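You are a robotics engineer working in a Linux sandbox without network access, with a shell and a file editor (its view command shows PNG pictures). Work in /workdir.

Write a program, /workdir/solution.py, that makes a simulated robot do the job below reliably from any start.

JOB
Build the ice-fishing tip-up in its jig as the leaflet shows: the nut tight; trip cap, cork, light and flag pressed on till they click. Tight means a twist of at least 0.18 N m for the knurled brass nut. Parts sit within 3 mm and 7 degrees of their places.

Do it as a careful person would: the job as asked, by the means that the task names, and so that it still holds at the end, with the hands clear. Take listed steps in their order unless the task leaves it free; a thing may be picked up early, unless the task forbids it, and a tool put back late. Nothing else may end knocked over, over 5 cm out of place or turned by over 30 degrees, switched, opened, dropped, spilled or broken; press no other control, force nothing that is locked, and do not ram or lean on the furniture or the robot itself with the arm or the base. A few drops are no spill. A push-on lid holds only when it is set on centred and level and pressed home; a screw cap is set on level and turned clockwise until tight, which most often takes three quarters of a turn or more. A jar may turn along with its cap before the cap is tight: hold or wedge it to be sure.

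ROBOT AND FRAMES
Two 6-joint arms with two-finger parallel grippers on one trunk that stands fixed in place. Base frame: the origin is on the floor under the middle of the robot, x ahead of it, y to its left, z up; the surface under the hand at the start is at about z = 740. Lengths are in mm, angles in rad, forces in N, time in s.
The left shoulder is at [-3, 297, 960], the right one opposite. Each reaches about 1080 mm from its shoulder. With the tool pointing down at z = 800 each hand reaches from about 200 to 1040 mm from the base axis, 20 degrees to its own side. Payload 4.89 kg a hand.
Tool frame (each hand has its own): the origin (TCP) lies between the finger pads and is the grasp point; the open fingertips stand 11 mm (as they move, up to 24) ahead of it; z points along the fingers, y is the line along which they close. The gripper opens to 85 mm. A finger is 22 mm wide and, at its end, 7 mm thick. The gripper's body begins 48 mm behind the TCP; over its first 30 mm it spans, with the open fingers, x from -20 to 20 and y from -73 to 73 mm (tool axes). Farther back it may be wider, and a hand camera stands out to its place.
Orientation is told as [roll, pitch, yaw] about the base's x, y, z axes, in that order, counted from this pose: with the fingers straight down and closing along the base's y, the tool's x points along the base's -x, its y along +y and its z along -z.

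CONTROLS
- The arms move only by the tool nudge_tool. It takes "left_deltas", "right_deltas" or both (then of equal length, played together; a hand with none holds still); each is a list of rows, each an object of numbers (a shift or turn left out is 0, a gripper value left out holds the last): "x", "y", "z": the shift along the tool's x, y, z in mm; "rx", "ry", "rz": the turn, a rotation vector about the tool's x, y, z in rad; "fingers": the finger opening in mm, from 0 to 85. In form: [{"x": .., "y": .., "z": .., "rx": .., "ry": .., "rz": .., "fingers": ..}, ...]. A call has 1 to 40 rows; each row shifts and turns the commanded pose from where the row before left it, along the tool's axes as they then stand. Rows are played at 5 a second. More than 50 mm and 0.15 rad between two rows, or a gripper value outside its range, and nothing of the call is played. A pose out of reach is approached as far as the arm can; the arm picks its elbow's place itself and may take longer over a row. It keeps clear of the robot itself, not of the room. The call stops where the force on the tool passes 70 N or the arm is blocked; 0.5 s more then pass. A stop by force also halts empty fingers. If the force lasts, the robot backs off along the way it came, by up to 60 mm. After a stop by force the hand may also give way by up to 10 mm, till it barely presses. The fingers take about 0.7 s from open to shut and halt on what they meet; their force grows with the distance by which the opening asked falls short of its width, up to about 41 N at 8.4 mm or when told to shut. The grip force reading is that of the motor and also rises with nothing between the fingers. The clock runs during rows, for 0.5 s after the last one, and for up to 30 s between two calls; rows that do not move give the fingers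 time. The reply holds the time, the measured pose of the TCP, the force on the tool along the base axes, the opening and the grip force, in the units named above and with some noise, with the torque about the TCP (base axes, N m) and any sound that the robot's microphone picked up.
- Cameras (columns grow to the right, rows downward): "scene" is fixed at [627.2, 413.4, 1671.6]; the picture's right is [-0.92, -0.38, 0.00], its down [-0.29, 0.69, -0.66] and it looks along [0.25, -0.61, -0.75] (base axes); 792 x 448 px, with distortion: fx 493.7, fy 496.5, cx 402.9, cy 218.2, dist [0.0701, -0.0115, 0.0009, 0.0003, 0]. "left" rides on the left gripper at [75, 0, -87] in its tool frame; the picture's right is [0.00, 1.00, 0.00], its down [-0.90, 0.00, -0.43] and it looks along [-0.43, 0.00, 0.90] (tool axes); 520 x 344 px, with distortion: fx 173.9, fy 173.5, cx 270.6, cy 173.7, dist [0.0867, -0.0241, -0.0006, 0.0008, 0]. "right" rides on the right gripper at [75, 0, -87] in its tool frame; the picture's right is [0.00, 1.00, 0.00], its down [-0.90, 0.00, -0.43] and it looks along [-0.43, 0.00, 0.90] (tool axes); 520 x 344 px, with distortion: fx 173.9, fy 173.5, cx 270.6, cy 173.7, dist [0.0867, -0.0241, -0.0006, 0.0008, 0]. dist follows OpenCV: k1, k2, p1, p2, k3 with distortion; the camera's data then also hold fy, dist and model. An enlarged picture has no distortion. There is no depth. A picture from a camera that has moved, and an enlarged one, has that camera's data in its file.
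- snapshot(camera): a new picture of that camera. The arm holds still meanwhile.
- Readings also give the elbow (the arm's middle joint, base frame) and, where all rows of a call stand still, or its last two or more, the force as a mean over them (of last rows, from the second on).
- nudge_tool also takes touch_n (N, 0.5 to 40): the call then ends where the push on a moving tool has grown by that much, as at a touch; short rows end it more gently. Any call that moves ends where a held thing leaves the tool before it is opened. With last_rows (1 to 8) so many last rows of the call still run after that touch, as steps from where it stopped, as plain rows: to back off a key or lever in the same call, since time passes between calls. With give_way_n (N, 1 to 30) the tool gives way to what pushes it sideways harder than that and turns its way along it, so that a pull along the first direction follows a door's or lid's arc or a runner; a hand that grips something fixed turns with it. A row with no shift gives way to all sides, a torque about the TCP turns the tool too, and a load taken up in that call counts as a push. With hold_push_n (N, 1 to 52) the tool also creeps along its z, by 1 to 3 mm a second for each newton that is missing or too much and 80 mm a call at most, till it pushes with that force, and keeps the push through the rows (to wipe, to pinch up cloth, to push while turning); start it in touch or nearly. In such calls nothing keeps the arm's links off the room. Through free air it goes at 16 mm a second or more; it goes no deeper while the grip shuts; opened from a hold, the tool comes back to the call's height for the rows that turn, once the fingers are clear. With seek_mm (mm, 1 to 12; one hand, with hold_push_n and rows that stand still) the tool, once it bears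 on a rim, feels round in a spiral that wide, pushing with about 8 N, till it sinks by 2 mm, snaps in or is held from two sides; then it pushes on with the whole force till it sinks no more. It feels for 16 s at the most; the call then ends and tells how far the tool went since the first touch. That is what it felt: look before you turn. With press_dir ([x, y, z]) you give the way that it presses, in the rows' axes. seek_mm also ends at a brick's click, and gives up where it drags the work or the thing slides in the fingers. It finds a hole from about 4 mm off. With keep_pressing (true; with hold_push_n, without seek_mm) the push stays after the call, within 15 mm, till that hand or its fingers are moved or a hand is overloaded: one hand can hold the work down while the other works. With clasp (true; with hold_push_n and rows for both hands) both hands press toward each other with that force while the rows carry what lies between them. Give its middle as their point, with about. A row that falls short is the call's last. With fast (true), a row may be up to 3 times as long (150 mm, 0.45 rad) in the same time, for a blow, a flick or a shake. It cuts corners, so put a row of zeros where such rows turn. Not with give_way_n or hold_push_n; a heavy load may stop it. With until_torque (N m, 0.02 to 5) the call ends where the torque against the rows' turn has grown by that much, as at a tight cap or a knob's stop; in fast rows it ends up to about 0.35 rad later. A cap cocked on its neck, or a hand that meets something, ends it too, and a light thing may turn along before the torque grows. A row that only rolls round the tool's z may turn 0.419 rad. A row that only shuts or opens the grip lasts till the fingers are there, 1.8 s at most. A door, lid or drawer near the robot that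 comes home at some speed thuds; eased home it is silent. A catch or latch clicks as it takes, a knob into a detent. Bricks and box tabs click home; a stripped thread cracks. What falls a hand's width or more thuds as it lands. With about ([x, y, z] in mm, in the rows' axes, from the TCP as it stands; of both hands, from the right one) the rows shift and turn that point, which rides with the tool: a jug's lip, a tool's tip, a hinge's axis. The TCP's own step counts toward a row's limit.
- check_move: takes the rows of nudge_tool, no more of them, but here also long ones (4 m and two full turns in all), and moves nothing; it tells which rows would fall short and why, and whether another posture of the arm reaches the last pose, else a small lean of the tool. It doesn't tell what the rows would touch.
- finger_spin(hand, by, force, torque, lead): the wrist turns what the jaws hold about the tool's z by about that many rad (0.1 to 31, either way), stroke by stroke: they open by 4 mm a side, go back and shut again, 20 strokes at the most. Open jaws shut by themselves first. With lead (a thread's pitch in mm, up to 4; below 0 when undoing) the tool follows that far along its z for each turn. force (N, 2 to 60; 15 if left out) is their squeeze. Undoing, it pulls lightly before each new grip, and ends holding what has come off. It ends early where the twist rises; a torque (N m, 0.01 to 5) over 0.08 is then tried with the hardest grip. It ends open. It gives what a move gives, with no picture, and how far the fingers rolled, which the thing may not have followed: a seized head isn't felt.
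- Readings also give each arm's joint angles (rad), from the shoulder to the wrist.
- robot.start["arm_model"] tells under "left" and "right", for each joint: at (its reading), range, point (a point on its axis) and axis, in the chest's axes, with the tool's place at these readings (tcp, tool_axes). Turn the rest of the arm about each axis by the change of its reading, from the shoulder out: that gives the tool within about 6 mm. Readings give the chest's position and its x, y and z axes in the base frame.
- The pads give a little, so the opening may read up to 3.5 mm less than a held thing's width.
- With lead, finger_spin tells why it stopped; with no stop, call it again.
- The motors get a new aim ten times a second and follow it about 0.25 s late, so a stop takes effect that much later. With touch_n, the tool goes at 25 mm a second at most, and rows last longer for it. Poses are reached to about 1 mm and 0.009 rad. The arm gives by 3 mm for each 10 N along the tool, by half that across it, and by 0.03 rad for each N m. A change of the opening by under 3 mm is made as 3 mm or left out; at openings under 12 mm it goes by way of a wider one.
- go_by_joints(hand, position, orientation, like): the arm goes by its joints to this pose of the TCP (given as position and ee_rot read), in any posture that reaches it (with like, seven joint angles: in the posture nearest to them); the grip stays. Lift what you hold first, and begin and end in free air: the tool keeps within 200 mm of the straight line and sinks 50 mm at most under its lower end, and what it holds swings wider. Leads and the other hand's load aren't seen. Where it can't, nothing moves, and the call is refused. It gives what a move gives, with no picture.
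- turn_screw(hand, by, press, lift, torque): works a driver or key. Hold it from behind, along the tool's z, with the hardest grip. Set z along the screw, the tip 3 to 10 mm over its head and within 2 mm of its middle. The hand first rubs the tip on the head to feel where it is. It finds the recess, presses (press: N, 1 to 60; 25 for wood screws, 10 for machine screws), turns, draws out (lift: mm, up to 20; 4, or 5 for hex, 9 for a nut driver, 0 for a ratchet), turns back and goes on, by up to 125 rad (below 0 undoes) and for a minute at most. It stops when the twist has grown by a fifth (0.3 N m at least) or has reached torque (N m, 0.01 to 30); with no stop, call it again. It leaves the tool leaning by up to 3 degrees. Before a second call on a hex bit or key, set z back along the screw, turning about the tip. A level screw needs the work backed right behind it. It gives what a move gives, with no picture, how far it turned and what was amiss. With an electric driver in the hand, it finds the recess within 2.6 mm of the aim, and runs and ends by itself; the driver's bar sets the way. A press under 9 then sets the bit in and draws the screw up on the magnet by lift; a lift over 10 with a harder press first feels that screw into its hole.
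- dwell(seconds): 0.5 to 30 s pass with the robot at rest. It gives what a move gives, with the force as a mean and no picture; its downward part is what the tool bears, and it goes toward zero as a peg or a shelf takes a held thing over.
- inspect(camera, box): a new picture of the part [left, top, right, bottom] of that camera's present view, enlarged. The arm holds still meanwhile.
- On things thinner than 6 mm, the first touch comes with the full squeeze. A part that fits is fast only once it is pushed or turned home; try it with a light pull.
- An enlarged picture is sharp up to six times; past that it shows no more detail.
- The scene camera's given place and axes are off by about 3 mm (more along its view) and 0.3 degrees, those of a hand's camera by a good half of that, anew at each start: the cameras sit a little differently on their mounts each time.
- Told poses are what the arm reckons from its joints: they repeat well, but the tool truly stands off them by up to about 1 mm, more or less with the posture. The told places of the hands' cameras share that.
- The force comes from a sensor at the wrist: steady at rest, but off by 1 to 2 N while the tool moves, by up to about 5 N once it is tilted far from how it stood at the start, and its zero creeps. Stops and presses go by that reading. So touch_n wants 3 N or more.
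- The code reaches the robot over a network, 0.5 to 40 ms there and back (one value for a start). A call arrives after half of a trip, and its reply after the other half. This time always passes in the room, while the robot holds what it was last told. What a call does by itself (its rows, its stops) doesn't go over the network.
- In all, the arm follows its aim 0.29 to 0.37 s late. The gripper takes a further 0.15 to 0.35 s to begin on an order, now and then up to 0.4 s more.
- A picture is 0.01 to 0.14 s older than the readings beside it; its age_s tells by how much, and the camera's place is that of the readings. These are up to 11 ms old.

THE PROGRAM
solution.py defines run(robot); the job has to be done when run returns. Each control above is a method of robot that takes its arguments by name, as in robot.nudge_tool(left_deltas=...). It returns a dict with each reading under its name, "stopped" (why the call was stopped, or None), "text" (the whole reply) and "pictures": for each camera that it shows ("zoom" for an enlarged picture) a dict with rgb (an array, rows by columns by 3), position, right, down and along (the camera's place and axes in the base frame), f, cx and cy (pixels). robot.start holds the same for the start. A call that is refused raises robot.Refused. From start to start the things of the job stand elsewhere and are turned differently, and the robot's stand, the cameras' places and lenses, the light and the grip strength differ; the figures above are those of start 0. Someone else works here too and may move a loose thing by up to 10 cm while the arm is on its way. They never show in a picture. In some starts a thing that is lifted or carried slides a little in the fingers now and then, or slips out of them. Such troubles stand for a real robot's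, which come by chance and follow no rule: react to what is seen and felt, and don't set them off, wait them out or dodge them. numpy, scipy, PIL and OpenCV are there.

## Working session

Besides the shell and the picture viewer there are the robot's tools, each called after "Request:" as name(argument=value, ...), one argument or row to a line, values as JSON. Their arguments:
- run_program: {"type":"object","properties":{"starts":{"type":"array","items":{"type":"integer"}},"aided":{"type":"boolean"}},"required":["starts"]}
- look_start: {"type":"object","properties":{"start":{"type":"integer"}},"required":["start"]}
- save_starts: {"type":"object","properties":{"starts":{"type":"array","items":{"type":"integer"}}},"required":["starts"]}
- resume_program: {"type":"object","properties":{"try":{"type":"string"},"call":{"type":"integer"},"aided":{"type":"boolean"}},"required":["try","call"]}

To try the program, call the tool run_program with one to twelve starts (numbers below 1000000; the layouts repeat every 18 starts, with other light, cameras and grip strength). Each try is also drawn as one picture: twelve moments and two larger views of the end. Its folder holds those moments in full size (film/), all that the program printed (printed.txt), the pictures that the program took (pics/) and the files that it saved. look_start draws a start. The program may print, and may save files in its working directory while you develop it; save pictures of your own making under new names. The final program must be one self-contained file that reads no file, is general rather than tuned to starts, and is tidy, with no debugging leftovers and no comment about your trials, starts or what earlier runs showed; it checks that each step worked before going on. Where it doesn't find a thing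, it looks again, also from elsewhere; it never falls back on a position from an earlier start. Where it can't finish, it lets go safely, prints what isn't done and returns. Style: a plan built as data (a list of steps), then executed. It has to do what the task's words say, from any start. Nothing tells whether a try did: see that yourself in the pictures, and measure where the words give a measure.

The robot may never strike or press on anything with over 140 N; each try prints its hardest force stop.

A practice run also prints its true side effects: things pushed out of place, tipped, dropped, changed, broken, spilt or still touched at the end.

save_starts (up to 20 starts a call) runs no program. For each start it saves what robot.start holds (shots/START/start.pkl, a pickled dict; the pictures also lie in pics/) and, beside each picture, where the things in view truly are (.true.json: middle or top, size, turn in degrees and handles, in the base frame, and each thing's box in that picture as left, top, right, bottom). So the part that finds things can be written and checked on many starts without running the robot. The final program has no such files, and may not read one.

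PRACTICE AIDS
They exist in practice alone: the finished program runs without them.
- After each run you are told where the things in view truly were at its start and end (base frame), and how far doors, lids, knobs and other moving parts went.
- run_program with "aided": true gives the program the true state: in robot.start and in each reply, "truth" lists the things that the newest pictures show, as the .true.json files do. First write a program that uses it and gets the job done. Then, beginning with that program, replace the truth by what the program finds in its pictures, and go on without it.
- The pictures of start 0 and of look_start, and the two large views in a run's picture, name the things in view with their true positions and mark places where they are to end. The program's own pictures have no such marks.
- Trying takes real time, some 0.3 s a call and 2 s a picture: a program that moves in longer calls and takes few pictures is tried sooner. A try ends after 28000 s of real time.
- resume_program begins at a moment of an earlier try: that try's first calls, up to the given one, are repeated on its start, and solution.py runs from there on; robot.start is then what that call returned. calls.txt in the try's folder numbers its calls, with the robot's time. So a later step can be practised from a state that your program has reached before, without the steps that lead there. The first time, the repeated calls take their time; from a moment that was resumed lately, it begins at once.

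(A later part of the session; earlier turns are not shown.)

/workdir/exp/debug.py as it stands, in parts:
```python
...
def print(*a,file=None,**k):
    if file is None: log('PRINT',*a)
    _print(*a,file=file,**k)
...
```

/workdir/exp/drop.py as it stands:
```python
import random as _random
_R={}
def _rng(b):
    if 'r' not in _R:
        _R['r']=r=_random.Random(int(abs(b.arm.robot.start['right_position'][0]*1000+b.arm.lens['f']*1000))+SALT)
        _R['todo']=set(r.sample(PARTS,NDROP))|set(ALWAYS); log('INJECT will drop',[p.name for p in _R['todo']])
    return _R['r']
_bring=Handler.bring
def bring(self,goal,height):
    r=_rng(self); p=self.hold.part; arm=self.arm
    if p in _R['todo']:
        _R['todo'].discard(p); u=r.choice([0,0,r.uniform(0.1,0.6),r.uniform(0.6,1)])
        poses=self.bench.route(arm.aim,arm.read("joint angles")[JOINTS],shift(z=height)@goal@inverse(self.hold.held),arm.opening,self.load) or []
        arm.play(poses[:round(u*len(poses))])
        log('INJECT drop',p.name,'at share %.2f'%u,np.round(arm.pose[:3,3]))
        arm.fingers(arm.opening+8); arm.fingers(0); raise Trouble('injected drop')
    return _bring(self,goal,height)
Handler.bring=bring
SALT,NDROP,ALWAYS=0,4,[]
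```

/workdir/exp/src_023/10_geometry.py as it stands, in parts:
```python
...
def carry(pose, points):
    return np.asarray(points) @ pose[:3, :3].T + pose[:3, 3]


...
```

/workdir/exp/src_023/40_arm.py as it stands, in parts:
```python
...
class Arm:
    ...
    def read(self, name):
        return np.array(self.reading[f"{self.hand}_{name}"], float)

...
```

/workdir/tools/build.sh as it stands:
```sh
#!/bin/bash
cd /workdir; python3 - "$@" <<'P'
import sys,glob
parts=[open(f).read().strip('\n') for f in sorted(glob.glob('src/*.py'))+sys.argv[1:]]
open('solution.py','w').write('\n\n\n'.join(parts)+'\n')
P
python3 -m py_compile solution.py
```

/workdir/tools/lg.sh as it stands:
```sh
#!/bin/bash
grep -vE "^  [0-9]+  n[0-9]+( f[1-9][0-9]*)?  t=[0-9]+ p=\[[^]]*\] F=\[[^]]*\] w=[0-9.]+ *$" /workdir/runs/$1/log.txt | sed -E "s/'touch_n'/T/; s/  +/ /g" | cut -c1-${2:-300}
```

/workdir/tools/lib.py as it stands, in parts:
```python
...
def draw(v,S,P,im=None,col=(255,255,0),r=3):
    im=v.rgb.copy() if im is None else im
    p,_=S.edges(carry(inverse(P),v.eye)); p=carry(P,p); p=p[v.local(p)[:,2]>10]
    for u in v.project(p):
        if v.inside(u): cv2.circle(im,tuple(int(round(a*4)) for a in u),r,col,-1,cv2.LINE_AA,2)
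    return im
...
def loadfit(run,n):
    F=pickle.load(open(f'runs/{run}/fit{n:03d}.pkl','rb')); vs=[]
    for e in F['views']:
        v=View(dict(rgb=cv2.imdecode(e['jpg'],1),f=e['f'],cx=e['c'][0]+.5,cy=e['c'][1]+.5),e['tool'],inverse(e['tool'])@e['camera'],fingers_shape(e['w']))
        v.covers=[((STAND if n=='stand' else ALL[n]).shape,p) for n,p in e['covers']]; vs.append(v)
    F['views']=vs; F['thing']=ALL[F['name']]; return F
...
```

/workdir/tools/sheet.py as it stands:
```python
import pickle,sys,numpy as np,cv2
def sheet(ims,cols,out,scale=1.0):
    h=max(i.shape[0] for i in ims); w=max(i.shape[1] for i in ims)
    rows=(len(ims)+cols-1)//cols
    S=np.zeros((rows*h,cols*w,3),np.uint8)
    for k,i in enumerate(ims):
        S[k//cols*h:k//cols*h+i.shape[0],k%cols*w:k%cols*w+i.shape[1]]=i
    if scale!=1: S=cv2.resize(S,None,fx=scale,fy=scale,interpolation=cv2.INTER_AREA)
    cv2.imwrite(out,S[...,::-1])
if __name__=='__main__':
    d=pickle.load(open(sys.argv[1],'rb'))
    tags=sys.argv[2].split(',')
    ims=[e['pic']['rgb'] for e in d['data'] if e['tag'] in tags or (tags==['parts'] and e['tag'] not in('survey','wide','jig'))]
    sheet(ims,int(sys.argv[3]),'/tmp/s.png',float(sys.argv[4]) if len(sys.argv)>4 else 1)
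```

```bash
cd /workdir && bash tools/lg.sh 025_start100 230 | sed -n '/^STEP 2 /,/^STEP 3 /p'; echo ======; bash tools/lg.sh 025_start103 230 | sed -n '/^STEP 5 /,/^STEP 6 /p'
```

```text
STEP 2 red drag washer call 116
> locate red drag washer [465s]
FIT 13 confirm washer moved [-1.2 -0.3 -0. ] [ 0. -0.1 -0. ] edge 0.98/0.91 at [870.9 9.8 754.1] n1 score 0.98 up [0. 0. 1.]
> take red drag washer cost 2.6 w28 tilt 30/30 slide 7.0 goal [ 890.7 -235.7 811.1] [478s]
FIT 14 hover washer moved [ 0.1 0. -0.1] [ 0.1 -0. 0. ] edge 0.97/0.93 at [871.1 9.8 754. ] 
 124 n11 {T: 7.0} t=285 p=[869.5, 3.7, 775.5] F=[0.0, 0.3, 1.6] w=44.5 
 125 n1 f0 t=287 p=[869.5, 3.7, 775.4] F=[0.3, 0.2, 1.7] w=27.7 
FIT 15 learn washer moved [-0.3 -0. -0.1] [ 0. 0.3 -0. ] edge 0.88/0.82 at [871.2 9.9 754.3] misread [-0.4 -0. 0.6] None
> enter [491s]
FIT 16 slide washer moved [0. 0. 0.] [-0. -0. -0.] edge 0.75/0.57 at [ 891.8 -235.4 916.3] shift 0.4
 132 n18 {T: 5.0} t=297 p=[883.8, -236.8, 925.2] F=[1.0, -1.1, 2.6] w=27.4 stopped in row 10: TOUCH
 lower [81] from [-0.3 -0.1 98.4] lean [0. 0.2 0.2] height 93.0
FIT 17 slide washer moved [0. 0. 0.] [ 0. -0. 0.] edge 0.75/0.59 at [ 891.9 -234.6 914.4] shift 0.4
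 138 n17 {T: 5.0} t=304 p=[883.0, -237.3, 925.0] F=[0.4, -1.7, 2.3] w=27.4 stopped in row 11: TOUCH
 lower [81] from [ 0.1 0.3 97.4] lean [-0.1 0.1 0.1] height 92.1
FIT 18 slide washer moved [ 0. -0. 0.] [ 0. -0. 0.] edge 0.78/0.60 at [ 891.2 -235.2 915.6] shift 0.4
 145 n17 {T: 5.0} t=311 p=[881.8, -237.8, 924.9] F=[0.5, -0.7, 2.4] w=27.4 stopped in row 11: TOUCH
 lower [81] from [-0.9 -0.1 97.6] lean [ 0. -0.1 0.1] height 91.9
> feel [521s]
 146 n2 {'hold_push_n': 8, 'press_dir': [0.5, -0.0, 0.86], 'seek_mm': 4} t=328 p=[881.9, -236.4, 924.2] F=[0.2, -1.5, 8.2] w=27.4 the right tool went since the first touch: [-0.2, 1.2, -0.7]
 147 n11 {T: 5.0} t=331 p=[881.8, -237.1, 918.9] F=[0.8, -0.9, 2.2] w=27.7 stopped in row 10: TOUCH
 lower [81] from [-0.6 1.4 91.3] lean [-0.1 -0.8 0.4] height 86.0
FIT 19 slide washer moved [-0.6 -0. -1.8] [ -0. -42. 0.] edge 0.86/0.80 at [ 891.7 -234.1 917.9] shift 4.0
PRINT Setback: there is no free way for the arm.
 150 dwell n0 {'seconds': 1.5} t=335 p=[882.2, -236.6, 937.4] F=[0.3, -0.5, 0.8] w=27.7 
> set_down [556s]
 152 n6 {T: 5.0} t=341 p=[868.4, 3.8, 785.6] F=[0.8, -0.2, 1.5] w=27.7 
 lower [10] from [-0.8 0.5 32.7] lean [-0.1 0.2 -0.2] height 9.6
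 153 n16 {T: 3.5} t=344 p=[868.2, 3.9, 780.6] F=[0.6, 0.4, 2.2] w=27.7 stopped in row 10: TOUCH
 lower [-6. 3.5] from [-1. 0.3 9.6] lean [-0.1 0.2 -0.2] height 4.6
 155 n5 {T: 10.0} t=348 p=[868.0, 3.5, 840.4] F=[0.8, 0.6, 0.3] w=37.2 
FIT 20 seat washer moved [0. 0. 0.] [-0. -0. 0.] edge 0.14/0.12 at [ 890.7 -235.7 811.1] NOT FOUND
> locate red drag washer [575s]
FIT 21 confirm washer moved [-2.2 -2.7 3.9] [-42.1 2.5 9.5] edge 0.99/0.74 at [869.3 8.1 752.7] n1 score 0.85 up [ 0.1 -0. 1. ]
> take red drag washer cost 3.2 w28 tilt 30/30 slide 12.0 goal [ 890.7 -235.7 811.1] [633s]
FIT 22 hover washer moved [ 0.1 -0. 1.6] [0. 0. 0.3] edge 1.00/0.51 at [869.4 8.1 754.3] 
 169 n11 {T: 7.0} t=411 p=[867.3, 1.4, 775.4] F=[0.4, 0.0, 1.2] w=44.1 
 172 n1 f0 t=415 p=[867.3, 1.4, 776.5] F=[0.9, 0.3, 1.7] w=28.1 
FIT 23 learn washer moved [ 0.1 -0. 0.1] [0. 0. 0.] edge 0.96/0.89 at [869.2 8.3 754.3] misread [-0. -0. 0.] None
> enter [657s]
FIT 24 slide washer moved [0. 0. 0.] [-0. -0. 0.] edge 0.80/0.57 at [ 890.1 -235.9 915.5] shift 0.4
 179 n17 {T: 5.0} t=431 p=[888.2, -229.1, 914.8] F=[-0.6, -0.6, 0.8] w=28.1 
 lower [81] from [-0.4 -0.3 97.5] lean [0.1 0.2 0. ] height 81.4
 180 n24 {T: 8.0} t=436 p=[888.8, -228.8, 846.4] F=[-0.8, -0.6, 0.7] w=28.1 
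 lower [12. 8. 3.] from [-0.7 0. 81.4] lean [0.1 0.2 0. ] height 13.0
 182 n5 {T: 10.0} t=440 p=[888.9, -229.1, 905.9] F=[-0.7, -1.1, 0.5] w=37.6 
FIT 25 seat washer moved [-0.5 0.6 -0.5] [ 0. -0.1 -0. ] edge 0.86/0.59 at [ 890.2 -235.1 810.5] askew False fastened False
STEP 3 black guide tube call 187
======
STEP 5 orange flag stick call 180
> locate orange flag stick [597s]
FIT 28 confirm stick moved [-0.2 -0.8 0.3] [ 0.2 -0.3 0.2] edge 0.74/0.59 at [798.7 69.8 740.2] n1 score 0.74 up [ 0. -0. 1.]
> take orange flag stick cost 1.1 w22 tilt 1/0 slide 0.0 goal [ 890.5 -235.3 850.9] [606s]
FIT 29 hover stick moved [-0.3 0. -0. ] [-0.1 -0.4 -0.1] edge 0.95/0.92 at [798.5 69.9 740.1] 
 188 n11 {T: 7.0} t=412 p=[791.4, 96.0, 764.6] F=[-0.6, -0.5, 1.2] w=38.4 
 189 n1 f0 t=414 p=[791.4, 96.0, 764.8] F=[-0.9, -1.1, 1.6] w=22.0 
FIT 30 learn stick moved [ 0. -0.2 0.1] [-0. -0. -0.3] edge 0.45/0.05 at [798.5 69.9 740. ] misread [-1.3 -0. 1.7] None
> enter [616s]
FIT 31 slide stick moved [-0. 0. 0.] [-0. -0. 0.] edge 0.46/0.08 at [ 891.3 -235.4 904.7] FAILED
PRINT Setback: the orange flag stick has turned in the fingers.
 194 dwell n0 {'seconds': 1.5} t=424 p=[863.4, -234.9, 930.6] F=[-0.5, -1.0, -0.3] w=22.0 
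> set_down [624s]
 196 n6 {T: 5.0} t=430 p=[791.4, 95.5, 774.6] F=[0.0, -0.2, 0.5] w=22.0 
 lower [10] from [-0.2 -0.3 32.7] lean [0.1 0.2 0.2] height 9.6
 197 n16 {T: 3.5} t=433 p=[791.6, 95.4, 765.0] F=[-0.2, -0.4, 0.7] w=22.0 stopped in row 14: TOUCH
 lower [-6. 3.5] from [-0.1 -0.5 9.6] lean [0. 0.2 0.2] height 0.1
 199 n5 {T: 10.0} t=437 p=[791.4, 95.5, 825.3] F=[-0.6, -0.8, 0.0] w=31.9 
FIT 32 seat stick moved [0. 0. 0.] [-0. -0. -0.] edge 0.11/0.09 at [ 890.5 -235.3 850.9] NOT FOUND
> locate orange flag stick [674s]
FIT 33 confirm stick moved [ 0.4 1.1 -0.1] [ 0.2 -0.2 0.1] edge 0.31/0.11 at [798.9 71. 740.2] n1 score 0.16 up [ 0. -0. 1.]
> search [700s]
FIT 34 confirm stick moved [-0.6 -0.1 -0.5] [ 0.1 -0.6 0.1] edge 0.88/0.76 at [784.3 123.6 740. ] n8 score 0.88 up [ 0. -0. 1.]
> take orange flag stick cost 1.5 w22 tilt 1/0 slide 0.0 goal [ 890.5 -235.3 850.9] [713s]
FIT 35 hover stick moved [0. 0.1 0. ] [-0.1 -0.3 -0.1] edge 0.93/0.85 at [784.4 123.7 740. ] 
 222 n11 {T: 7.0} t=498 p=[776.7, 149.5, 765.5] F=[-0.3, -0.4, 0.8] w=38.0 
 223 n1 f0 t=499 p=[776.7, 149.6, 765.8] F=[-0.3, -0.3, 1.5] w=22.0 
FIT 36 learn stick moved [ 0.5 -0.2 0.4] [-0. 0.2 -0.2] edge 0.93/0.89 at [783.7 124.1 739.6] misread [ 0. -0. 0.3] None
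> enter [722s]
FIT 37 slide stick moved [ 0. 0. -0.] [ 0. 0. -0.] edge 0.86/0.80 at [ 889.6 -235.1 906.2] shift 0.1
 231 n17 {T: 5.0} t=513 p=[864.4, -234.9, 907.7] F=[0.0, -1.0, 0.3] w=22.0 
 lower [31] from [ 0.3 -0.3 47.6] lean [-0. -0.2 -0. ] height 30.7
 232 n12 {T: 8.0} t=516 p=[864.3, -234.9, 884.3] F=[-0.6, -0.6, -0.7] w=22.0 stopped in row 12: TOUCH
 lower [-3. 8. 3.] from [ 0.3 -0. 30.7] lean [-0. -0.2 -0. ] height 7.3
> wiggle [736s]
 233 n40 {'hold_push_n': 5.0, 'press_dir': [0.0, 0.0, 1.0], 'until_torque': 0.4} t=525 p=[864.7, -235.3, 876.7] F=[-1.2, -1.3, 4.0] w=22.0 
 235 n5 {T: 10.0} t=530 p=[864.2, -235.1, 934.7] F=[-0.5, -0.4, -0.1] w=31.9 
FIT 38 seat stick moved [ 1. -0.3 -0. ] [-0.3 -0.4 -0.2] edge 0.85/0.83 at [ 891.6 -235.6 850.8] askew False fastened False
STEP 6 steel top washer call 240
```

```bash
cd /workdir && sed -i 's/^SALT,NDROP,ALWAYS=.*/SALT,NDROP,ALWAYS=0,4,[]/' exp/drop.py && bash tools/build.sh exp/debug.py exp/drop.py
```

```text
(no output)
```

Request:
run_program(
  starts=[0,4,6,17,3,7,9,12],
  aided=true,
)

```text
start 0: the program ran to its end; ended at 2445 s after 1068 calls; force stops 0; side effects: none; picture: runs/026_start0/film.png
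truly, at the start (base frame, mm): spool shaft middle [910.0, -460.0, 824.0], turned -90.0 degrees; line spool middle [983.0, -267.0, 758.0], turned -64.0 degrees; red drag washer middle [870.0, 10.0, 756.0], turned -90.0 degrees; black guide tube middle [778.0, -403.0, 758.0], turned -75.0 degrees; pale cross stick middle [664.0, -103.0, 750.0], turned 100.0 degrees; orange flag stick middle [798.0, -26.0, 750.0], turned 76.0 degrees; steel top washer middle [870.0, 65.0, 756.0], turned -90.0 degrees; knurled brass nut middle [976.0, -386.0, 747.0], turned -80.0 degrees; black trip cap middle [956.0, -677.0, 749.0], turned 109.0 degrees; red signal flag middle [886.0, -724.0, 746.0], turned -23.0 degrees; green strike light middle [672.0, -324.0, 749.0], turned -155.0 degrees; hook cork middle [755.0, -338.0, 749.0], turned 11.0 degrees
truly, at the end (base frame, mm): spool shaft middle [890.0, -235.0, 825.0], turned -90.0 degrees; line spool middle [891.0, -236.0, 793.0], turned -124.0 degrees; red drag washer middle [890.0, -236.0, 813.0], turned -178.0 degrees; black guide tube middle [890.0, -236.0, 833.0], turned -46.0 degrees; pale cross stick middle [890.0, -236.0, 861.0], turned 90.0 degrees; orange flag stick middle [890.0, -236.0, 861.0], turned -180.0 degrees; steel top washer middle [890.0, -236.0, 873.0], turned -97.0 degrees; knurled brass nut middle [891.0, -235.0, 882.0], turned -90.0 degrees; black trip cap middle [797.0, -432.0, 748.0], turned 74.0 degrees; red signal flag middle [886.0, -724.0, 746.0], turned -23.0 degrees; green strike light middle [672.0, -324.0, 749.0], turned -155.0 degrees; hook cork middle [768.0, -327.0, 749.0], turned 172.0 degrees
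Setback: injected drop.
Setback: injected drop.
Setback: injected drop.
Setback: there is no way to take the black trip cap.
Setback: there is no way to take the black trip cap.
Setback: there is no way to take the black trip cap.
Setback: there is no way to take the black trip cap.
Setback: there is no way to take the black trip cap.
Setback: there is no way to take the black trip cap.
Setback: there is no way to take the black trip cap.
Setback: there is no way to take the black trip cap.
Giving up: the black trip cap can't be put in place.
Not done: black trip cap, hook cork, green strike light, red signal flag.

start 4: the program ran to its end; ended at 743 s after 334 calls; force stops 0; side effects: none; picture: runs/026_start4/film.png
truly, at the start (base frame, mm): spool shaft middle [910.0, -510.0, 824.0], turned -90.0 degrees; line spool middle [779.0, -445.0, 758.0], turned -78.0 degrees; red drag washer middle [870.0, -40.0, 756.0], turned -90.0 degrees; black guide tube middle [808.0, -542.0, 758.0], turned -161.0 degrees; pale cross stick middle [662.0, -73.0, 750.0], turned -100.0 degrees; orange flag stick middle [814.0, -3.0, 750.0], turned -92.0 degrees; steel top washer middle [870.0, 15.0, 756.0], turned -90.0 degrees; knurled brass nut middle [984.0, -400.0, 747.0], turned -24.0 degrees; black trip cap middle [652.0, -591.0, 749.0], turned 53.0 degrees; red signal flag middle [735.0, -612.0, 746.0], turned 67.0 degrees; green strike light middle [790.0, -343.0, 749.0], turned 93.0 degrees; hook cork middle [725.0, -297.0, 749.0], turned 32.0 degrees
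truly, at the end (base frame, mm): spool shaft middle [890.0, -285.0, 824.0], turned -90.0 degrees; line spool middle [890.0, -285.0, 793.0], turned 41.0 degrees; red drag washer middle [890.0, -285.0, 813.0], turned -82.0 degrees; black guide tube middle [890.0, -284.0, 833.0], turned -131.0 degrees; pale cross stick middle [890.0, -285.0, 861.0], turned -90.0 degrees; orange flag stick middle [891.0, -285.0, 861.0], turned 180.0 degrees; steel top washer middle [940.0, -79.0, 742.0], turned -120.0 degrees; knurled brass nut middle [984.0, -400.0, 747.0], turned -24.0 degrees; black trip cap middle [652.0, -591.0, 749.0], turned 53.0 degrees; red signal flag middle [735.0, -612.0, 746.0], turned 67.0 degrees; green strike light middle [790.0, -343.0, 749.0], turned 93.0 degrees; hook cork middle [725.0, -297.0, 749.0], turned 32.0 degrees
Setback: injected drop.
Setback: injected drop.
Setback: there is no way to take the steel top washer.
Setback: there is no way to take the steel top washer.
Setback: there is no way to take the steel top washer.
Setback: there is no way to take the steel top washer.
Setback: there is no way to take the steel top washer.
Setback: there is no way to take the steel top washer.
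Setback: there is no way to take the steel top washer.
Setback: there is no way to take the steel top washer.
Setback: there is no way to take the steel top washer.
Giving up: the steel top washer can't be put in place.
Not done: steel top washer, knurled brass nut, black trip cap, hook cork, green strike light, red signal flag.

start 6: the program ran to its end; ended at 1630 s after 674 calls; force stops 0; side effects: none; picture: runs/026_start6/film.png
truly, at the start (base frame, mm): spool shaft middle [910.0, -460.0, 824.0], turned -90.0 degrees; line spool middle [977.0, -455.0, 758.0], turned 70.0 degrees; red drag washer middle [870.0, 10.0, 756.0], turned -90.0 degrees; black guide tube middle [644.0, -475.0, 758.0], turned -150.0 degrees; pale cross stick middle [868.0, -81.0, 750.0], turned -174.0 degrees; orange flag stick middle [765.0, 88.0, 750.0], turned 108.0 degrees; steel top washer middle [870.0, 65.0, 756.0], turned -90.0 degrees; knurled brass nut middle [984.0, -641.0, 747.0], turned 33.0 degrees; black trip cap middle [783.0, -296.0, 749.0], turned -167.0 degrees; red signal flag middle [953.0, -671.0, 746.0], turned -160.0 degrees; green strike light middle [799.0, -678.0, 749.0], turned -50.0 degrees; hook cork middle [872.0, -299.0, 754.0], turned -178.0 degrees
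truly, at the end (base frame, mm): spool shaft middle [894.0, -288.0, 819.0], turned -145.0 degrees; line spool middle [977.0, -455.0, 758.0], turned 70.0 degrees; red drag washer middle [870.0, 10.0, 756.0], turned -90.0 degrees; black guide tube middle [644.0, -475.0, 758.0], turned -150.0 degrees; pale cross stick middle [868.0, -81.0, 750.0], turned -174.0 degrees; orange flag stick middle [765.0, 88.0, 750.0], turned 108.0 degrees; steel top washer middle [870.0, 65.0, 756.0], turned -90.0 degrees; knurled brass nut middle [984.0, -641.0, 747.0], turned 33.0 degrees; black trip cap middle [783.0, -296.0, 749.0], turned -167.0 degrees; red signal flag middle [953.0, -671.0, 746.0], turned -160.0 degrees; green strike light middle [799.0, -678.0, 749.0], turned -50.0 degrees; hook cork middle [771.0, -374.0, 749.0], turned 54.0 degrees
Setback: there is no free way for the arm.
Setback: the spool shaft isn't found.
Setback: the spool shaft isn't found.
Setback: the spool shaft isn't found.
Setback: the spool shaft isn't found.
Setback: the spool shaft isn't found.
Setback: the spool shaft isn't found.
Setback: the spool shaft isn't found.
Setback: the spool shaft isn't found.
Setback: there is no way to take the spool shaft.
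Giving up: the spool shaft can't be put in place.
Not done: spool shaft, line spool, red drag washer, black guide tube, pale cross stick, orange flag stick, steel top washer, knurled brass nut, black trip cap, hook cork, green strike light, red signal flag.

start 17: the program ran to its end; ended at 817 s after 260 calls; force stops 0; side effects: none; picture: runs/026_start17/film.png
truly, at the start (base frame, mm): spool shaft middle [910.0, -510.0, 824.0], turned -90.0 degrees; line spool middle [960.0, -757.0, 758.0], turned 70.0 degrees; red drag washer middle [870.0, -40.0, 756.0], turned -90.0 degrees; black guide tube middle [808.0, -693.0, 758.0], turned -148.0 degrees; pale cross stick middle [751.0, -155.0, 750.0], turned 107.0 degrees; orange flag stick middle [649.0, -145.0, 750.0], turned 97.0 degrees; steel top washer middle [870.0, 11.0, 756.0], turned -93.0 degrees; knurled brass nut middle [972.0, -573.0, 747.0], turned 73.0 degrees; black trip cap middle [827.0, -506.0, 749.0], turned -102.0 degrees; red signal flag middle [723.0, -618.0, 746.0], turned 33.0 degrees; green strike light middle [799.0, -593.0, 749.0], turned -19.0 degrees; hook cork middle [800.0, -306.0, 749.0], turned 40.0 degrees
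truly, at the end (base frame, mm): spool shaft middle [890.0, -285.0, 824.0], turned -90.0 degrees; line spool middle [891.0, -285.0, 793.0], turned 101.0 degrees; red drag washer middle [890.0, -285.0, 813.0], turned 178.0 degrees; black guide tube middle [908.0, -346.0, 754.0], turned -120.0 degrees; pale cross stick middle [751.0, -155.0, 750.0], turned 107.0 degrees; orange flag stick middle [649.0, -145.0, 750.0], turned 97.0 degrees; steel top washer middle [870.0, 11.0, 756.0], turned -93.0 degrees; knurled brass nut middle [972.0, -573.0, 747.0], turned 73.0 degrees; black trip cap middle [827.0, -506.0, 749.0], turned -102.0 degrees; red signal flag middle [723.0, -618.0, 746.0], turned 33.0 degrees; green strike light middle [799.0, -593.0, 749.0], turned -19.0 degrees; hook cork middle [800.0, -306.0, 749.0], turned 40.0 degrees
Setback: injected drop.
Setback: injected drop.
Setback: there is no way to take the black guide tube.
Setback: there is no way to take the black guide tube.
Setback: there is no way to take the black guide tube.
Setback: there is no way to take the black guide tube.
Setback: there is no way to take the black guide tube.
Setback: there is no way to take the black guide tube.
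Setback: there is no way to take the black guide tube.
Setback: there is no way to take the black guide tube.
Setback: there is no way to take the black guide tube.
Giving up: the black guide tube can't be put in place.
Not done: black guide tube, pale cross stick, orange flag stick, steel top washer, knurled brass nut, black trip cap, hook cork, green strike light, red signal flag.

start 3: the program ran to its end; ended at 740 s after 220 calls; force stops 0; side effects: none; picture: runs/026_start3/film.png
truly, at the start (base frame, mm): spool shaft middle [910.0, -460.0, 824.0], turned -90.0 degrees; line spool middle [706.0, -604.0, 758.0], turned 113.0 degrees; red drag washer middle [870.0, 10.0, 756.0], turned -90.0 degrees; black guide tube middle [728.0, -181.0, 758.0], turned -142.0 degrees; pale cross stick middle [683.0, 133.0, 750.0], turned 66.0 degrees; orange flag stick middle [783.0, 23.0, 750.0], turned -93.0 degrees; steel top washer middle [869.0, 56.0, 756.0], turned -90.0 degrees; knurled brass nut middle [845.0, -442.0, 747.0], turned -146.0 degrees; black trip cap middle [795.0, -246.0, 749.0], turned -175.0 degrees; red signal flag middle [980.0, -663.0, 746.0], turned -21.0 degrees; green strike light middle [866.0, -626.0, 749.0], turned 66.0 degrees; hook cork middle [643.0, -307.0, 749.0], turned 168.0 degrees
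truly, at the end (base frame, mm): spool shaft middle [890.0, -235.0, 824.0], turned -90.0 degrees; line spool middle [890.0, -235.0, 793.0], turned -95.0 degrees; red drag washer middle [891.0, -182.0, 747.0], turned -134.0 degrees; black guide tube middle [728.0, -181.0, 758.0], turned -142.0 degrees; pale cross stick middle [683.0, 133.0, 750.0], turned 66.0 degrees; orange flag stick middle [783.0, 23.0, 750.0], turned -93.0 degrees; steel top washer middle [869.0, 56.0, 756.0], turned -90.0 degrees; knurled brass nut middle [845.0, -442.0, 747.0], turned -146.0 degrees; black trip cap middle [758.0, -311.0, 749.0], turned 16.0 degrees; red signal flag middle [980.0, -663.0, 747.0], turned -21.0 degrees; green strike light middle [866.0, -626.0, 749.0], turned 66.0 degrees; hook cork middle [643.0, -307.0, 749.0], turned 168.0 degrees
Setback: injected drop.
Setback: injected drop.
Setback: there is no way to take the red drag washer.
Setback: there is no way to take the red drag washer.
Setback: there is no way to take the red drag washer.
Setback: there is no way to take the red drag washer.
Setback: there is no way to take the red drag washer.
Setback: there is no way to take the red drag washer.
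Setback: there is no way to take the red drag washer.
Setback: there is no way to take the red drag washer.
Setback: there is no way to take the red drag washer.
Giving up: the red drag washer can't be put in place.
Not done: red drag washer, black guide tube, pale cross stick, orange flag stick, steel top washer, knurled brass nut, black trip cap, hook cork, green strike light, red signal flag.

start 7: the program ran to its end; ended at 1378 s after 485 calls; force stops 0; side effects: tipup washer on the floor; picture: runs/026_start7/film.png
truly, at the start (base frame, mm): spool shaft middle [969.0, -318.0, 824.0], turned -45.0 degrees; line spool middle [879.0, -131.0, 758.0], turned -12.0 degrees; red drag washer middle [608.0, -14.0, 756.0], turned -45.0 degrees; black guide tube middle [611.0, -325.0, 758.0], turned -37.0 degrees; pale cross stick middle [440.0, -21.0, 750.0], turned -51.0 degrees; orange flag stick middle [679.0, -160.0, 750.0], turned -81.0 degrees; steel top washer middle [579.0, 14.0, 756.0], turned -43.0 degrees; knurled brass nut middle [1009.0, -456.0, 747.0], turned 48.0 degrees; red signal flag middle [896.0, -503.0, 746.0], turned 112.0 degrees; green strike light middle [1078.0, -483.0, 749.0], turned -107.0 degrees; hook cork middle [856.0, -357.0, 749.0], turned -166.0 degrees; tip-up leaflet middle [756.0, 157.0, 873.0], turned -47.0 degrees
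truly, at the end (base frame, mm): spool shaft middle [795.0, -173.0, 824.0], turned -135.0 degrees; line spool middle [796.0, -173.0, 793.0], turned 138.0 degrees; red drag washer middle [796.0, -173.0, 813.0], turned 16.0 degrees; black guide tube middle [795.0, -173.0, 833.0], turned -22.0 degrees; pale cross stick middle [795.0, -174.0, 861.0], turned -45.0 degrees; orange flag stick middle [795.0, -174.0, 861.0], turned -135.0 degrees; steel top washer middle [61.0, 752.0, 11.0], turned -52.0 degrees; knurled brass nut middle [1009.0, -456.0, 747.0], turned 48.0 degrees; black trip cap middle [946.0, -263.0, 749.0], turned 13.0 degrees; red signal flag middle [896.0, -503.0, 747.0], turned 112.0 degrees; green strike light middle [1078.0, -483.0, 749.0], turned -107.0 degrees; hook cork middle [856.0, -357.0, 749.0], turned -166.0 degrees
Setback: injected drop.
Setback: injected drop.
Setback: injected drop.
Setback: there is no way to take the steel top washer.
Setback: there is no way to take the steel top washer.
Setback: there is no way to take the steel top washer.
Setback: there is no way to take the steel top washer.
Setback: there is no way to take the steel top washer.
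Setback: there is no way to take the steel top washer.
Setback: there is no way to take the steel top washer.
Setback: there is no way to take the steel top washer.
Setback: there is no way to take the steel top washer.
Giving up: the steel top washer can't be put in place.
Not done: steel top washer, knurled brass nut, black trip cap, hook cork, green strike light, red signal flag.

start 9: the program ran to its end; ended at 1438 s after 553 calls; force stops 0; side effects: none; picture: runs/026_start9/film.png
truly, at the start (base frame, mm): spool shaft middle [910.0, -460.0, 824.0], turned -90.0 degrees; line spool middle [792.0, -639.0, 758.0], turned -168.0 degrees; red drag washer middle [870.0, 10.0, 756.0], turned -90.0 degrees; black guide tube middle [787.0, -458.0, 758.0], turned 163.0 degrees; pale cross stick middle [759.0, 148.0, 750.0], turned 64.0 degrees; orange flag stick middle [757.0, -140.0, 750.0], turned -101.0 degrees; steel top washer middle [870.0, 65.0, 756.0], turned -90.0 degrees; knurled brass nut middle [701.0, -408.0, 747.0], turned -134.0 degrees; black trip cap middle [851.0, -476.0, 749.0], turned -76.0 degrees; red signal flag middle [889.0, -700.0, 746.0], turned -6.0 degrees; green strike light middle [797.0, -356.0, 749.0], turned 162.0 degrees; hook cork middle [986.0, -640.0, 749.0], turned -176.0 degrees
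truly, at the end (base frame, mm): spool shaft middle [890.0, -235.0, 825.0], turned -93.0 degrees; line spool middle [890.0, -235.0, 793.0], turned -82.0 degrees; red drag washer middle [889.0, -235.0, 813.0], turned -107.0 degrees; black guide tube middle [890.0, -235.0, 833.0], turned -170.0 degrees; pale cross stick middle [889.0, -235.0, 861.0], turned 90.0 degrees; orange flag stick middle [889.0, -235.0, 861.0], turned -180.0 degrees; steel top washer middle [889.0, -235.0, 873.0], turned -76.0 degrees; knurled brass nut middle [889.0, -235.0, 882.0], turned -161.0 degrees; black trip cap middle [889.0, -235.0, 904.0], turned 1.0 degrees; red signal flag middle [764.0, -235.0, 920.0], turned 179.0 degrees; green strike light middle [994.0, -235.0, 882.0], turned 171.0 degrees; hook cork middle [951.0, -235.0, 875.0], turned -166.0 degrees
Setback: injected drop.
Setback: injected drop.
Setback: there is no way to take the steel top washer.
Setback: injected drop.
Setback: injected drop.
The tip-up is built.

start 12: the program ran to its end; ended at 1540 s after 621 calls; force stops 0; side effects: none; picture: runs/026_start12/film.png
truly, at the start (base frame, mm): spool shaft middle [910.0, -460.0, 824.0], turned -90.0 degrees; line spool middle [858.0, -679.0, 758.0], turned -139.0 degrees; red drag washer middle [870.0, 10.0, 756.0], turned -90.0 degrees; black guide tube middle [694.0, -262.0, 758.0], turned 168.0 degrees; pale cross stick middle [654.0, 31.0, 750.0], turned -101.0 degrees; orange flag stick middle [759.0, -158.0, 750.0], turned -95.0 degrees; steel top washer middle [870.0, 65.0, 756.0], turned -90.0 degrees; knurled brass nut middle [710.0, -460.0, 747.0], turned 125.0 degrees; black trip cap middle [968.0, -371.0, 749.0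], turned -58.0 degrees; red signal flag middle [959.0, -592.0, 746.0], turned 167.0 degrees; green strike light middle [879.0, -322.0, 754.0], turned -5.0 degrees; hook cork middle [874.0, -596.0, 749.0], turned -165.0 degrees
truly, at the end (base frame, mm): spool shaft middle [890.0, -235.0, 825.0], turned -93.0 degrees; line spool middle [890.0, -235.0, 793.0], turned -113.0 degrees; red drag washer middle [890.0, -235.0, 813.0], turned -156.0 degrees; black guide tube middle [890.0, -235.0, 833.0], turned 165.0 degrees; pale cross stick middle [890.0, -235.0, 861.0], turned 90.0 degrees; orange flag stick middle [890.0, -235.0, 861.0], turned 180.0 degrees; steel top washer middle [890.0, -235.0, 873.0], turned 180.0 degrees; knurled brass nut middle [890.0, -235.0, 882.0], turned 117.0 degrees; black trip cap middle [890.0, -235.0, 904.0], turned 0.0 degrees; red signal flag middle [765.0, -235.0, 921.0], turned -179.0 degrees; green strike light middle [995.0, -235.0, 881.0], turned 171.0 degrees; hook cork middle [952.0, -235.0, 875.0], turned -175.0 degrees
Setback: injected drop.
Setback: injected drop.
Setback: injected drop.
Setback: injected drop.
Setback: there is no way to take the hook cork.
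The tip-up is built.
```

```bash
cd /workdir; bash tools/lg.sh 026_start6 260 | sed -n '/^STEP 0 /,$p' | head -60
```

```text
STEP 0 spool shaft call 58
> locate spool shaft [313s]
FIT 3 confirm shaft moved [ 0.7 0.4 -0.7] [-0. -0.3 0.2] edge 0.70/0.32 at [ 910.8 -461.3 745. ] err [ 0.2 -1.2 0.2] n1 score 0.70 up [ 0. -0. 1.]
> take spool shaft cost 0.1 w8 tilt 0/0 slide 0.0 goal [ 890.1 -236.2 745.2] [320s]
FIT 4 hover shaft moved [ 0. -0. -0.] [0. 0. 0.] edge 0.84/0.61 at [ 910.8 -461.4 745. ] err [ 0.2 -1.3 0.2] 
 67 n11 {T: 7.0} t=174 p=[910.2, -461.0, 893.1] F=[-0.1, -0.3, 0.5] w=23.8 
 68 n1 f0 t=176 p=[910.2, -461.0, 893.2] F=[-0.1, -0.4, 0.8] w=7.9 
FIT 5 learn shaft moved [-0.3 -0.1 -0.1] [-0.4 -0.1 -0. ] edge 0.77/0.38 at [ 910.8 -461.5 745.1] err [ 0.3 -1.5 0.4] misread [-1.6 0.1 1.8] None
> enter [334s]
FIT 6 slide shaft moved [-29.8 0.1 -10.4] [ -0.4 -33. -0.1] edge 0.83/0.60 at [ 961.6 -253.4 801.2] err [30. -8.5 17.5] shift 45.3
PRINT Setback: there is no free way for the arm.
 73 dwell n0 {'seconds': 1.5} t=186 p=[890.9, -235.4, 929.4] F=[0.0, -0.4, -0.5] w=7.2 
> set_down [344s]
 74 n12 t=188 p=[909.9, -454.3, 965.3] F=[0.7, -0.2, 0.9] w=0.0 stopped in row 10: the held thing left the tool; the commanded pose is now the measured one
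 76 n5 {T: 10.0} t=192 p=[909.6, -454.5, 1025.1] F=[0.1, -0.1, 0.2] w=16.9 
FIT 7 seat shaft moved [0. 0. 0.] [-0. -0. 0.] edge 0.16/0.11 at [ 890.1 -236.2 745.2] err [-4. 51.9 5.5] yaw -0.3/-145.0 NOT FOUND
> locate spool shaft [355s]
FIT 8 confirm shaft moved [ 2. -2.1 -0. ] [-0. 0. -1.9] edge 0.08/0.07 at [ 982.8 -475.5 745. ] err [ 46.5 -176. -8. ] n1 score 0.08 up [ 0.5 -0.1 0.8]
> search [368s]
> search [371s]
> search [392s]
FIT 9 confirm shaft moved [ 12.4 -35.5 1.2] [ 12.1 -58.7 -7.1] edge 0.25/0.20 at [ 904.6 -213.6 756.4] err [ 24.5 -3.4 -68. ] n6 score 0.25 up [-0.5 0.9 -0.1]
> search [459s]
PRINT Setback: the spool shaft isn't found.
FIT 10 seat shaft moved [0. 0. 0.] [-0. -0. 0.] edge 0.23/0.23 at [ 890.1 -236.2 745.2] err [-4. 51.9 5.5] yaw -0.3/-145.0 NOT FOUND
> locate spool shaft [504s]
> search [520s]
FIT 11 confirm shaft moved [ 9.2 12.9 -6.1] [-6.5 29.4 -7.8] edge 0.47/0.19 at [ 920.4 -191. 743.2] err [ 25.9 17.8 -75.2] n6 score 0.36 up [-0.9 0.5 0. ]
> search [577s]
FIT 12 confirm shaft moved [ 6.3 0.9 -5.6] [ -2.4 -21. -8.4] edge 0.52/0.17 at [ 920.2 -202.6 744.6] err [ 26.1 6.2 -74.9] n2 score 0.34 up [-0.9 0.4 -0. ]
PRINT Setback: the spool shaft isn't found.
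FIT 13 seat shaft moved [0. 0. 0.] [-0. -0. 0.] edge 0.16/0.14 at [ 890.1 -236.2 745.2] err [-4. 51.9 5.5] yaw -0.3/-145.0 NOT FOUND
> locate spool shaft [669s]
> search [685s]
FIT 14 confirm shaft moved [ 12.4 -16. -6.5] [ 9.9 -70.9 -17.2] edge 0.52/0.19 at [ 917.7 -209.3 745.7] err [ 25.9 -0.5 -75.5] n6 score 0.36 up [ 0.2 1. -0. ]
> search [801s]
FIT 15 confirm shaft moved [ 10.5 0.5 -10.5] [ -7.6 15.6 -11.4] edge 0.42/0.26 at [ 929.6 -203.4 735.8] err [ 29.7 5.7 -78.8] n2 score 0.36 up [-1. -0.3 0.1]
PRINT Setback: the spool shaft isn't found.
> look_again [902s]
FIT 16 seat shaft moved [0. 0. 0.] [-0. -0. 0.] edge 0.20/0.19 at [ 890.1 -236.2 745.2] err [-4. 51.9 5.5] yaw -0.3/-145.0 NOT FOUND
> locate spool shaft [930s]
> search [946s]
FIT 17 confirm shaft moved [-10.3 -19.1 4.3] [ -5.9 -4.3 -10.6] edge 0.29/0.20 at [ 886.2 -206.4 752.3] err [ 1. 3. -62.9] n6 score 0.25 up [-0.5 0.9 0. ]
FIT 18 confirm shaft moved [ 21.3 -10. 1.3] [ 0.3 -0.1 179.4] edge 0.26/0.07 at [ 905.3 -346.4 745. ] err [ 11.7 -58.3 5.2] n2 score 0.26 up [0. 0. 1.]
> search [1074s]
FIT 19 confirm shaft moved [ 5.9 -1. -6. ] [-0.1 -6.4 -7.6] edge 0.36/0.26 at [ 920.1 -204.6 748.6] err [ 26.5 4.3 -75.2] n2 score 0.31 up [-1. 0.1 -0.1]
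PRINT Setback: the spool shaft isn't found.
FIT 20 seat shaft moved [0. 0. 0.] [-0. -0. 0.] edge 0.22/0.12 at [ 890.1 -236.2 745.2] err [-4. 51.9 5.5] yaw -0.3/-145.0 NOT FOUND
> locate spool shaft [1148s]
> search [1162s]
FIT 21 confirm shaft moved [ 9.8 -15.1 -6. ] [ -3.9 16. -13.7] edge 0.41/0.31 at [ 910.4 -210. 750. ] err [ 23.2 -0.8 -73.8] n6 score 0.35 up [-1. 0.2 -0.1]
FIT 22 confirm shaft moved [28.4 -0.9 2. ] [ 0.5 -0.2 -179.9] edge 0.23/0.22 at [ 913.2 -338.4 745. ] err [ 18.9 -49.6 5.2] n2 score 0.23 up [-0. 0. 1.]
> search [1281s]
PRINT Setback: the spool shaft isn't found.
FIT 23 seat shaft moved [0. 0. 0.] [-0. -0. 0.] edge 0.23/0.11 at [ 890.1 -236.2 745.2] err [-4. 51.9 5.5] yaw -0.3/-145.0 NOT FOUND
> locate spool shaft [1330s]
> search [1344s]
FIT 24 confirm shaft moved [-3.3 9. 2.7] [-42.7 -13.6 161.6] edge 0.34/0.33 at [ 905.4 -337.9 752.8] err [ 9.4 29.3 -64.4] n6 score 0.29 up [-1. -0. 0.]
> search [1400s]
FIT 25 confirm shaft moved [ 8.6 -0.1 -11.2] [-3.3 -6.6 -8.7] edge 0.44/0.23 at [ 920.4 -202.8 743.9] err [ 26.3 6. -75.4] n2 score 0.38 up [-1. 0.1 -0. ]
```

View /workdir/runs/026_start6/film.png

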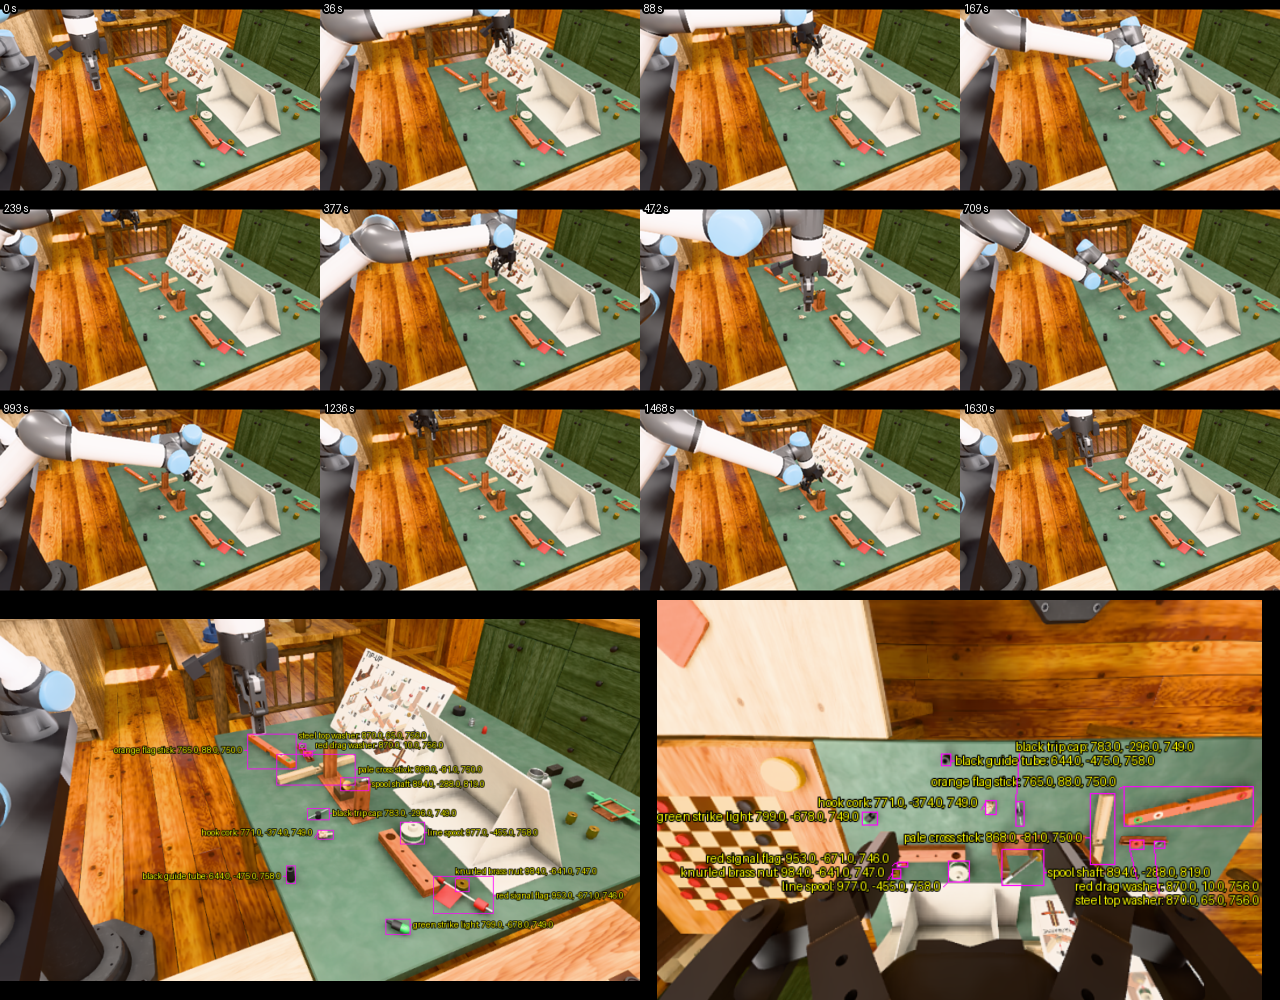

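```bash
cd /workdir && cat > /tmp/c3.py <<'E'
exec(open('tools/lib.py').read())
ims=[]
for n in (5,6):
    F=loadfit('026_start6',n); v=F['views'][0]; t=F['thing']
    ims+= [v.rgb, draw(v,t.shape,F['pose']), draw(v,t.shape,F['out'])]
    print(carry(F['pose'],t.shape.middle),carry(F['out'],t.shape.middle),v.tool[:3,3],v.rgb.shape)
ims=[cv2.resize(i,(600,400)) for i in ims]
cv2.imwrite('/tmp/v.jpg',np.vstack([np.hstack(ims[:3]),np.hstack(ims[3:])])[:,:,::-1])
E
python /tmp/c3.py; grep -E "^  (6[7-9]|7[0-6]) " runs/026_start6/log.txt | cut -c1-200
```

```text
[ 909.98 -461.35  824.25] [ 910.28 -461.48  824.39] [ 910.2 -461.   893.2] (347, 520, 3)
[ 892.03 -235.77  858.48] [ 920.96 -243.48  868.52] [ 890.9 -235.1  929.1] (347, 520, 3)
  67  n11 {'touch_n': 7.0} t=174 p=[910.2, -461.0, 893.1] F=[-0.1, -0.3, 0.5] w=23.8 
  68  n1 f0  t=176 p=[910.2, -461.0, 893.2] F=[-0.1, -0.4, 0.8] w=7.9 
  70  n7  t=178 p=[910.1, -461.0, 952.8] F=[-0.1, -0.7, -1.4] w=7.9 
  71  n18  t=182 p=[890.9, -235.1, 929.1] F=[0.0, -0.5, -0.5] w=7.2 
  73 dwell n0 {'seconds': 1.5} t=186 p=[890.9, -235.4, 929.4] F=[0.0, -0.4, -0.5] w=7.2 
  74  n12  t=188 p=[909.9, -454.3, 965.3] F=[0.7, -0.2, 0.9] w=0.0 stopped in row 10: the held thing left the tool; the commanded pose is now the measured one
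  75  n1 f17  t=189 p=[909.9, -454.5, 965.1] F=[0.3, -0.5, 0.7] w=16.9 
  76  n5 {'touch_n': 10.0} t=192 p=[909.6, -454.5, 1025.1] F=[0.1, -0.1, 0.2] w=16.9 
```

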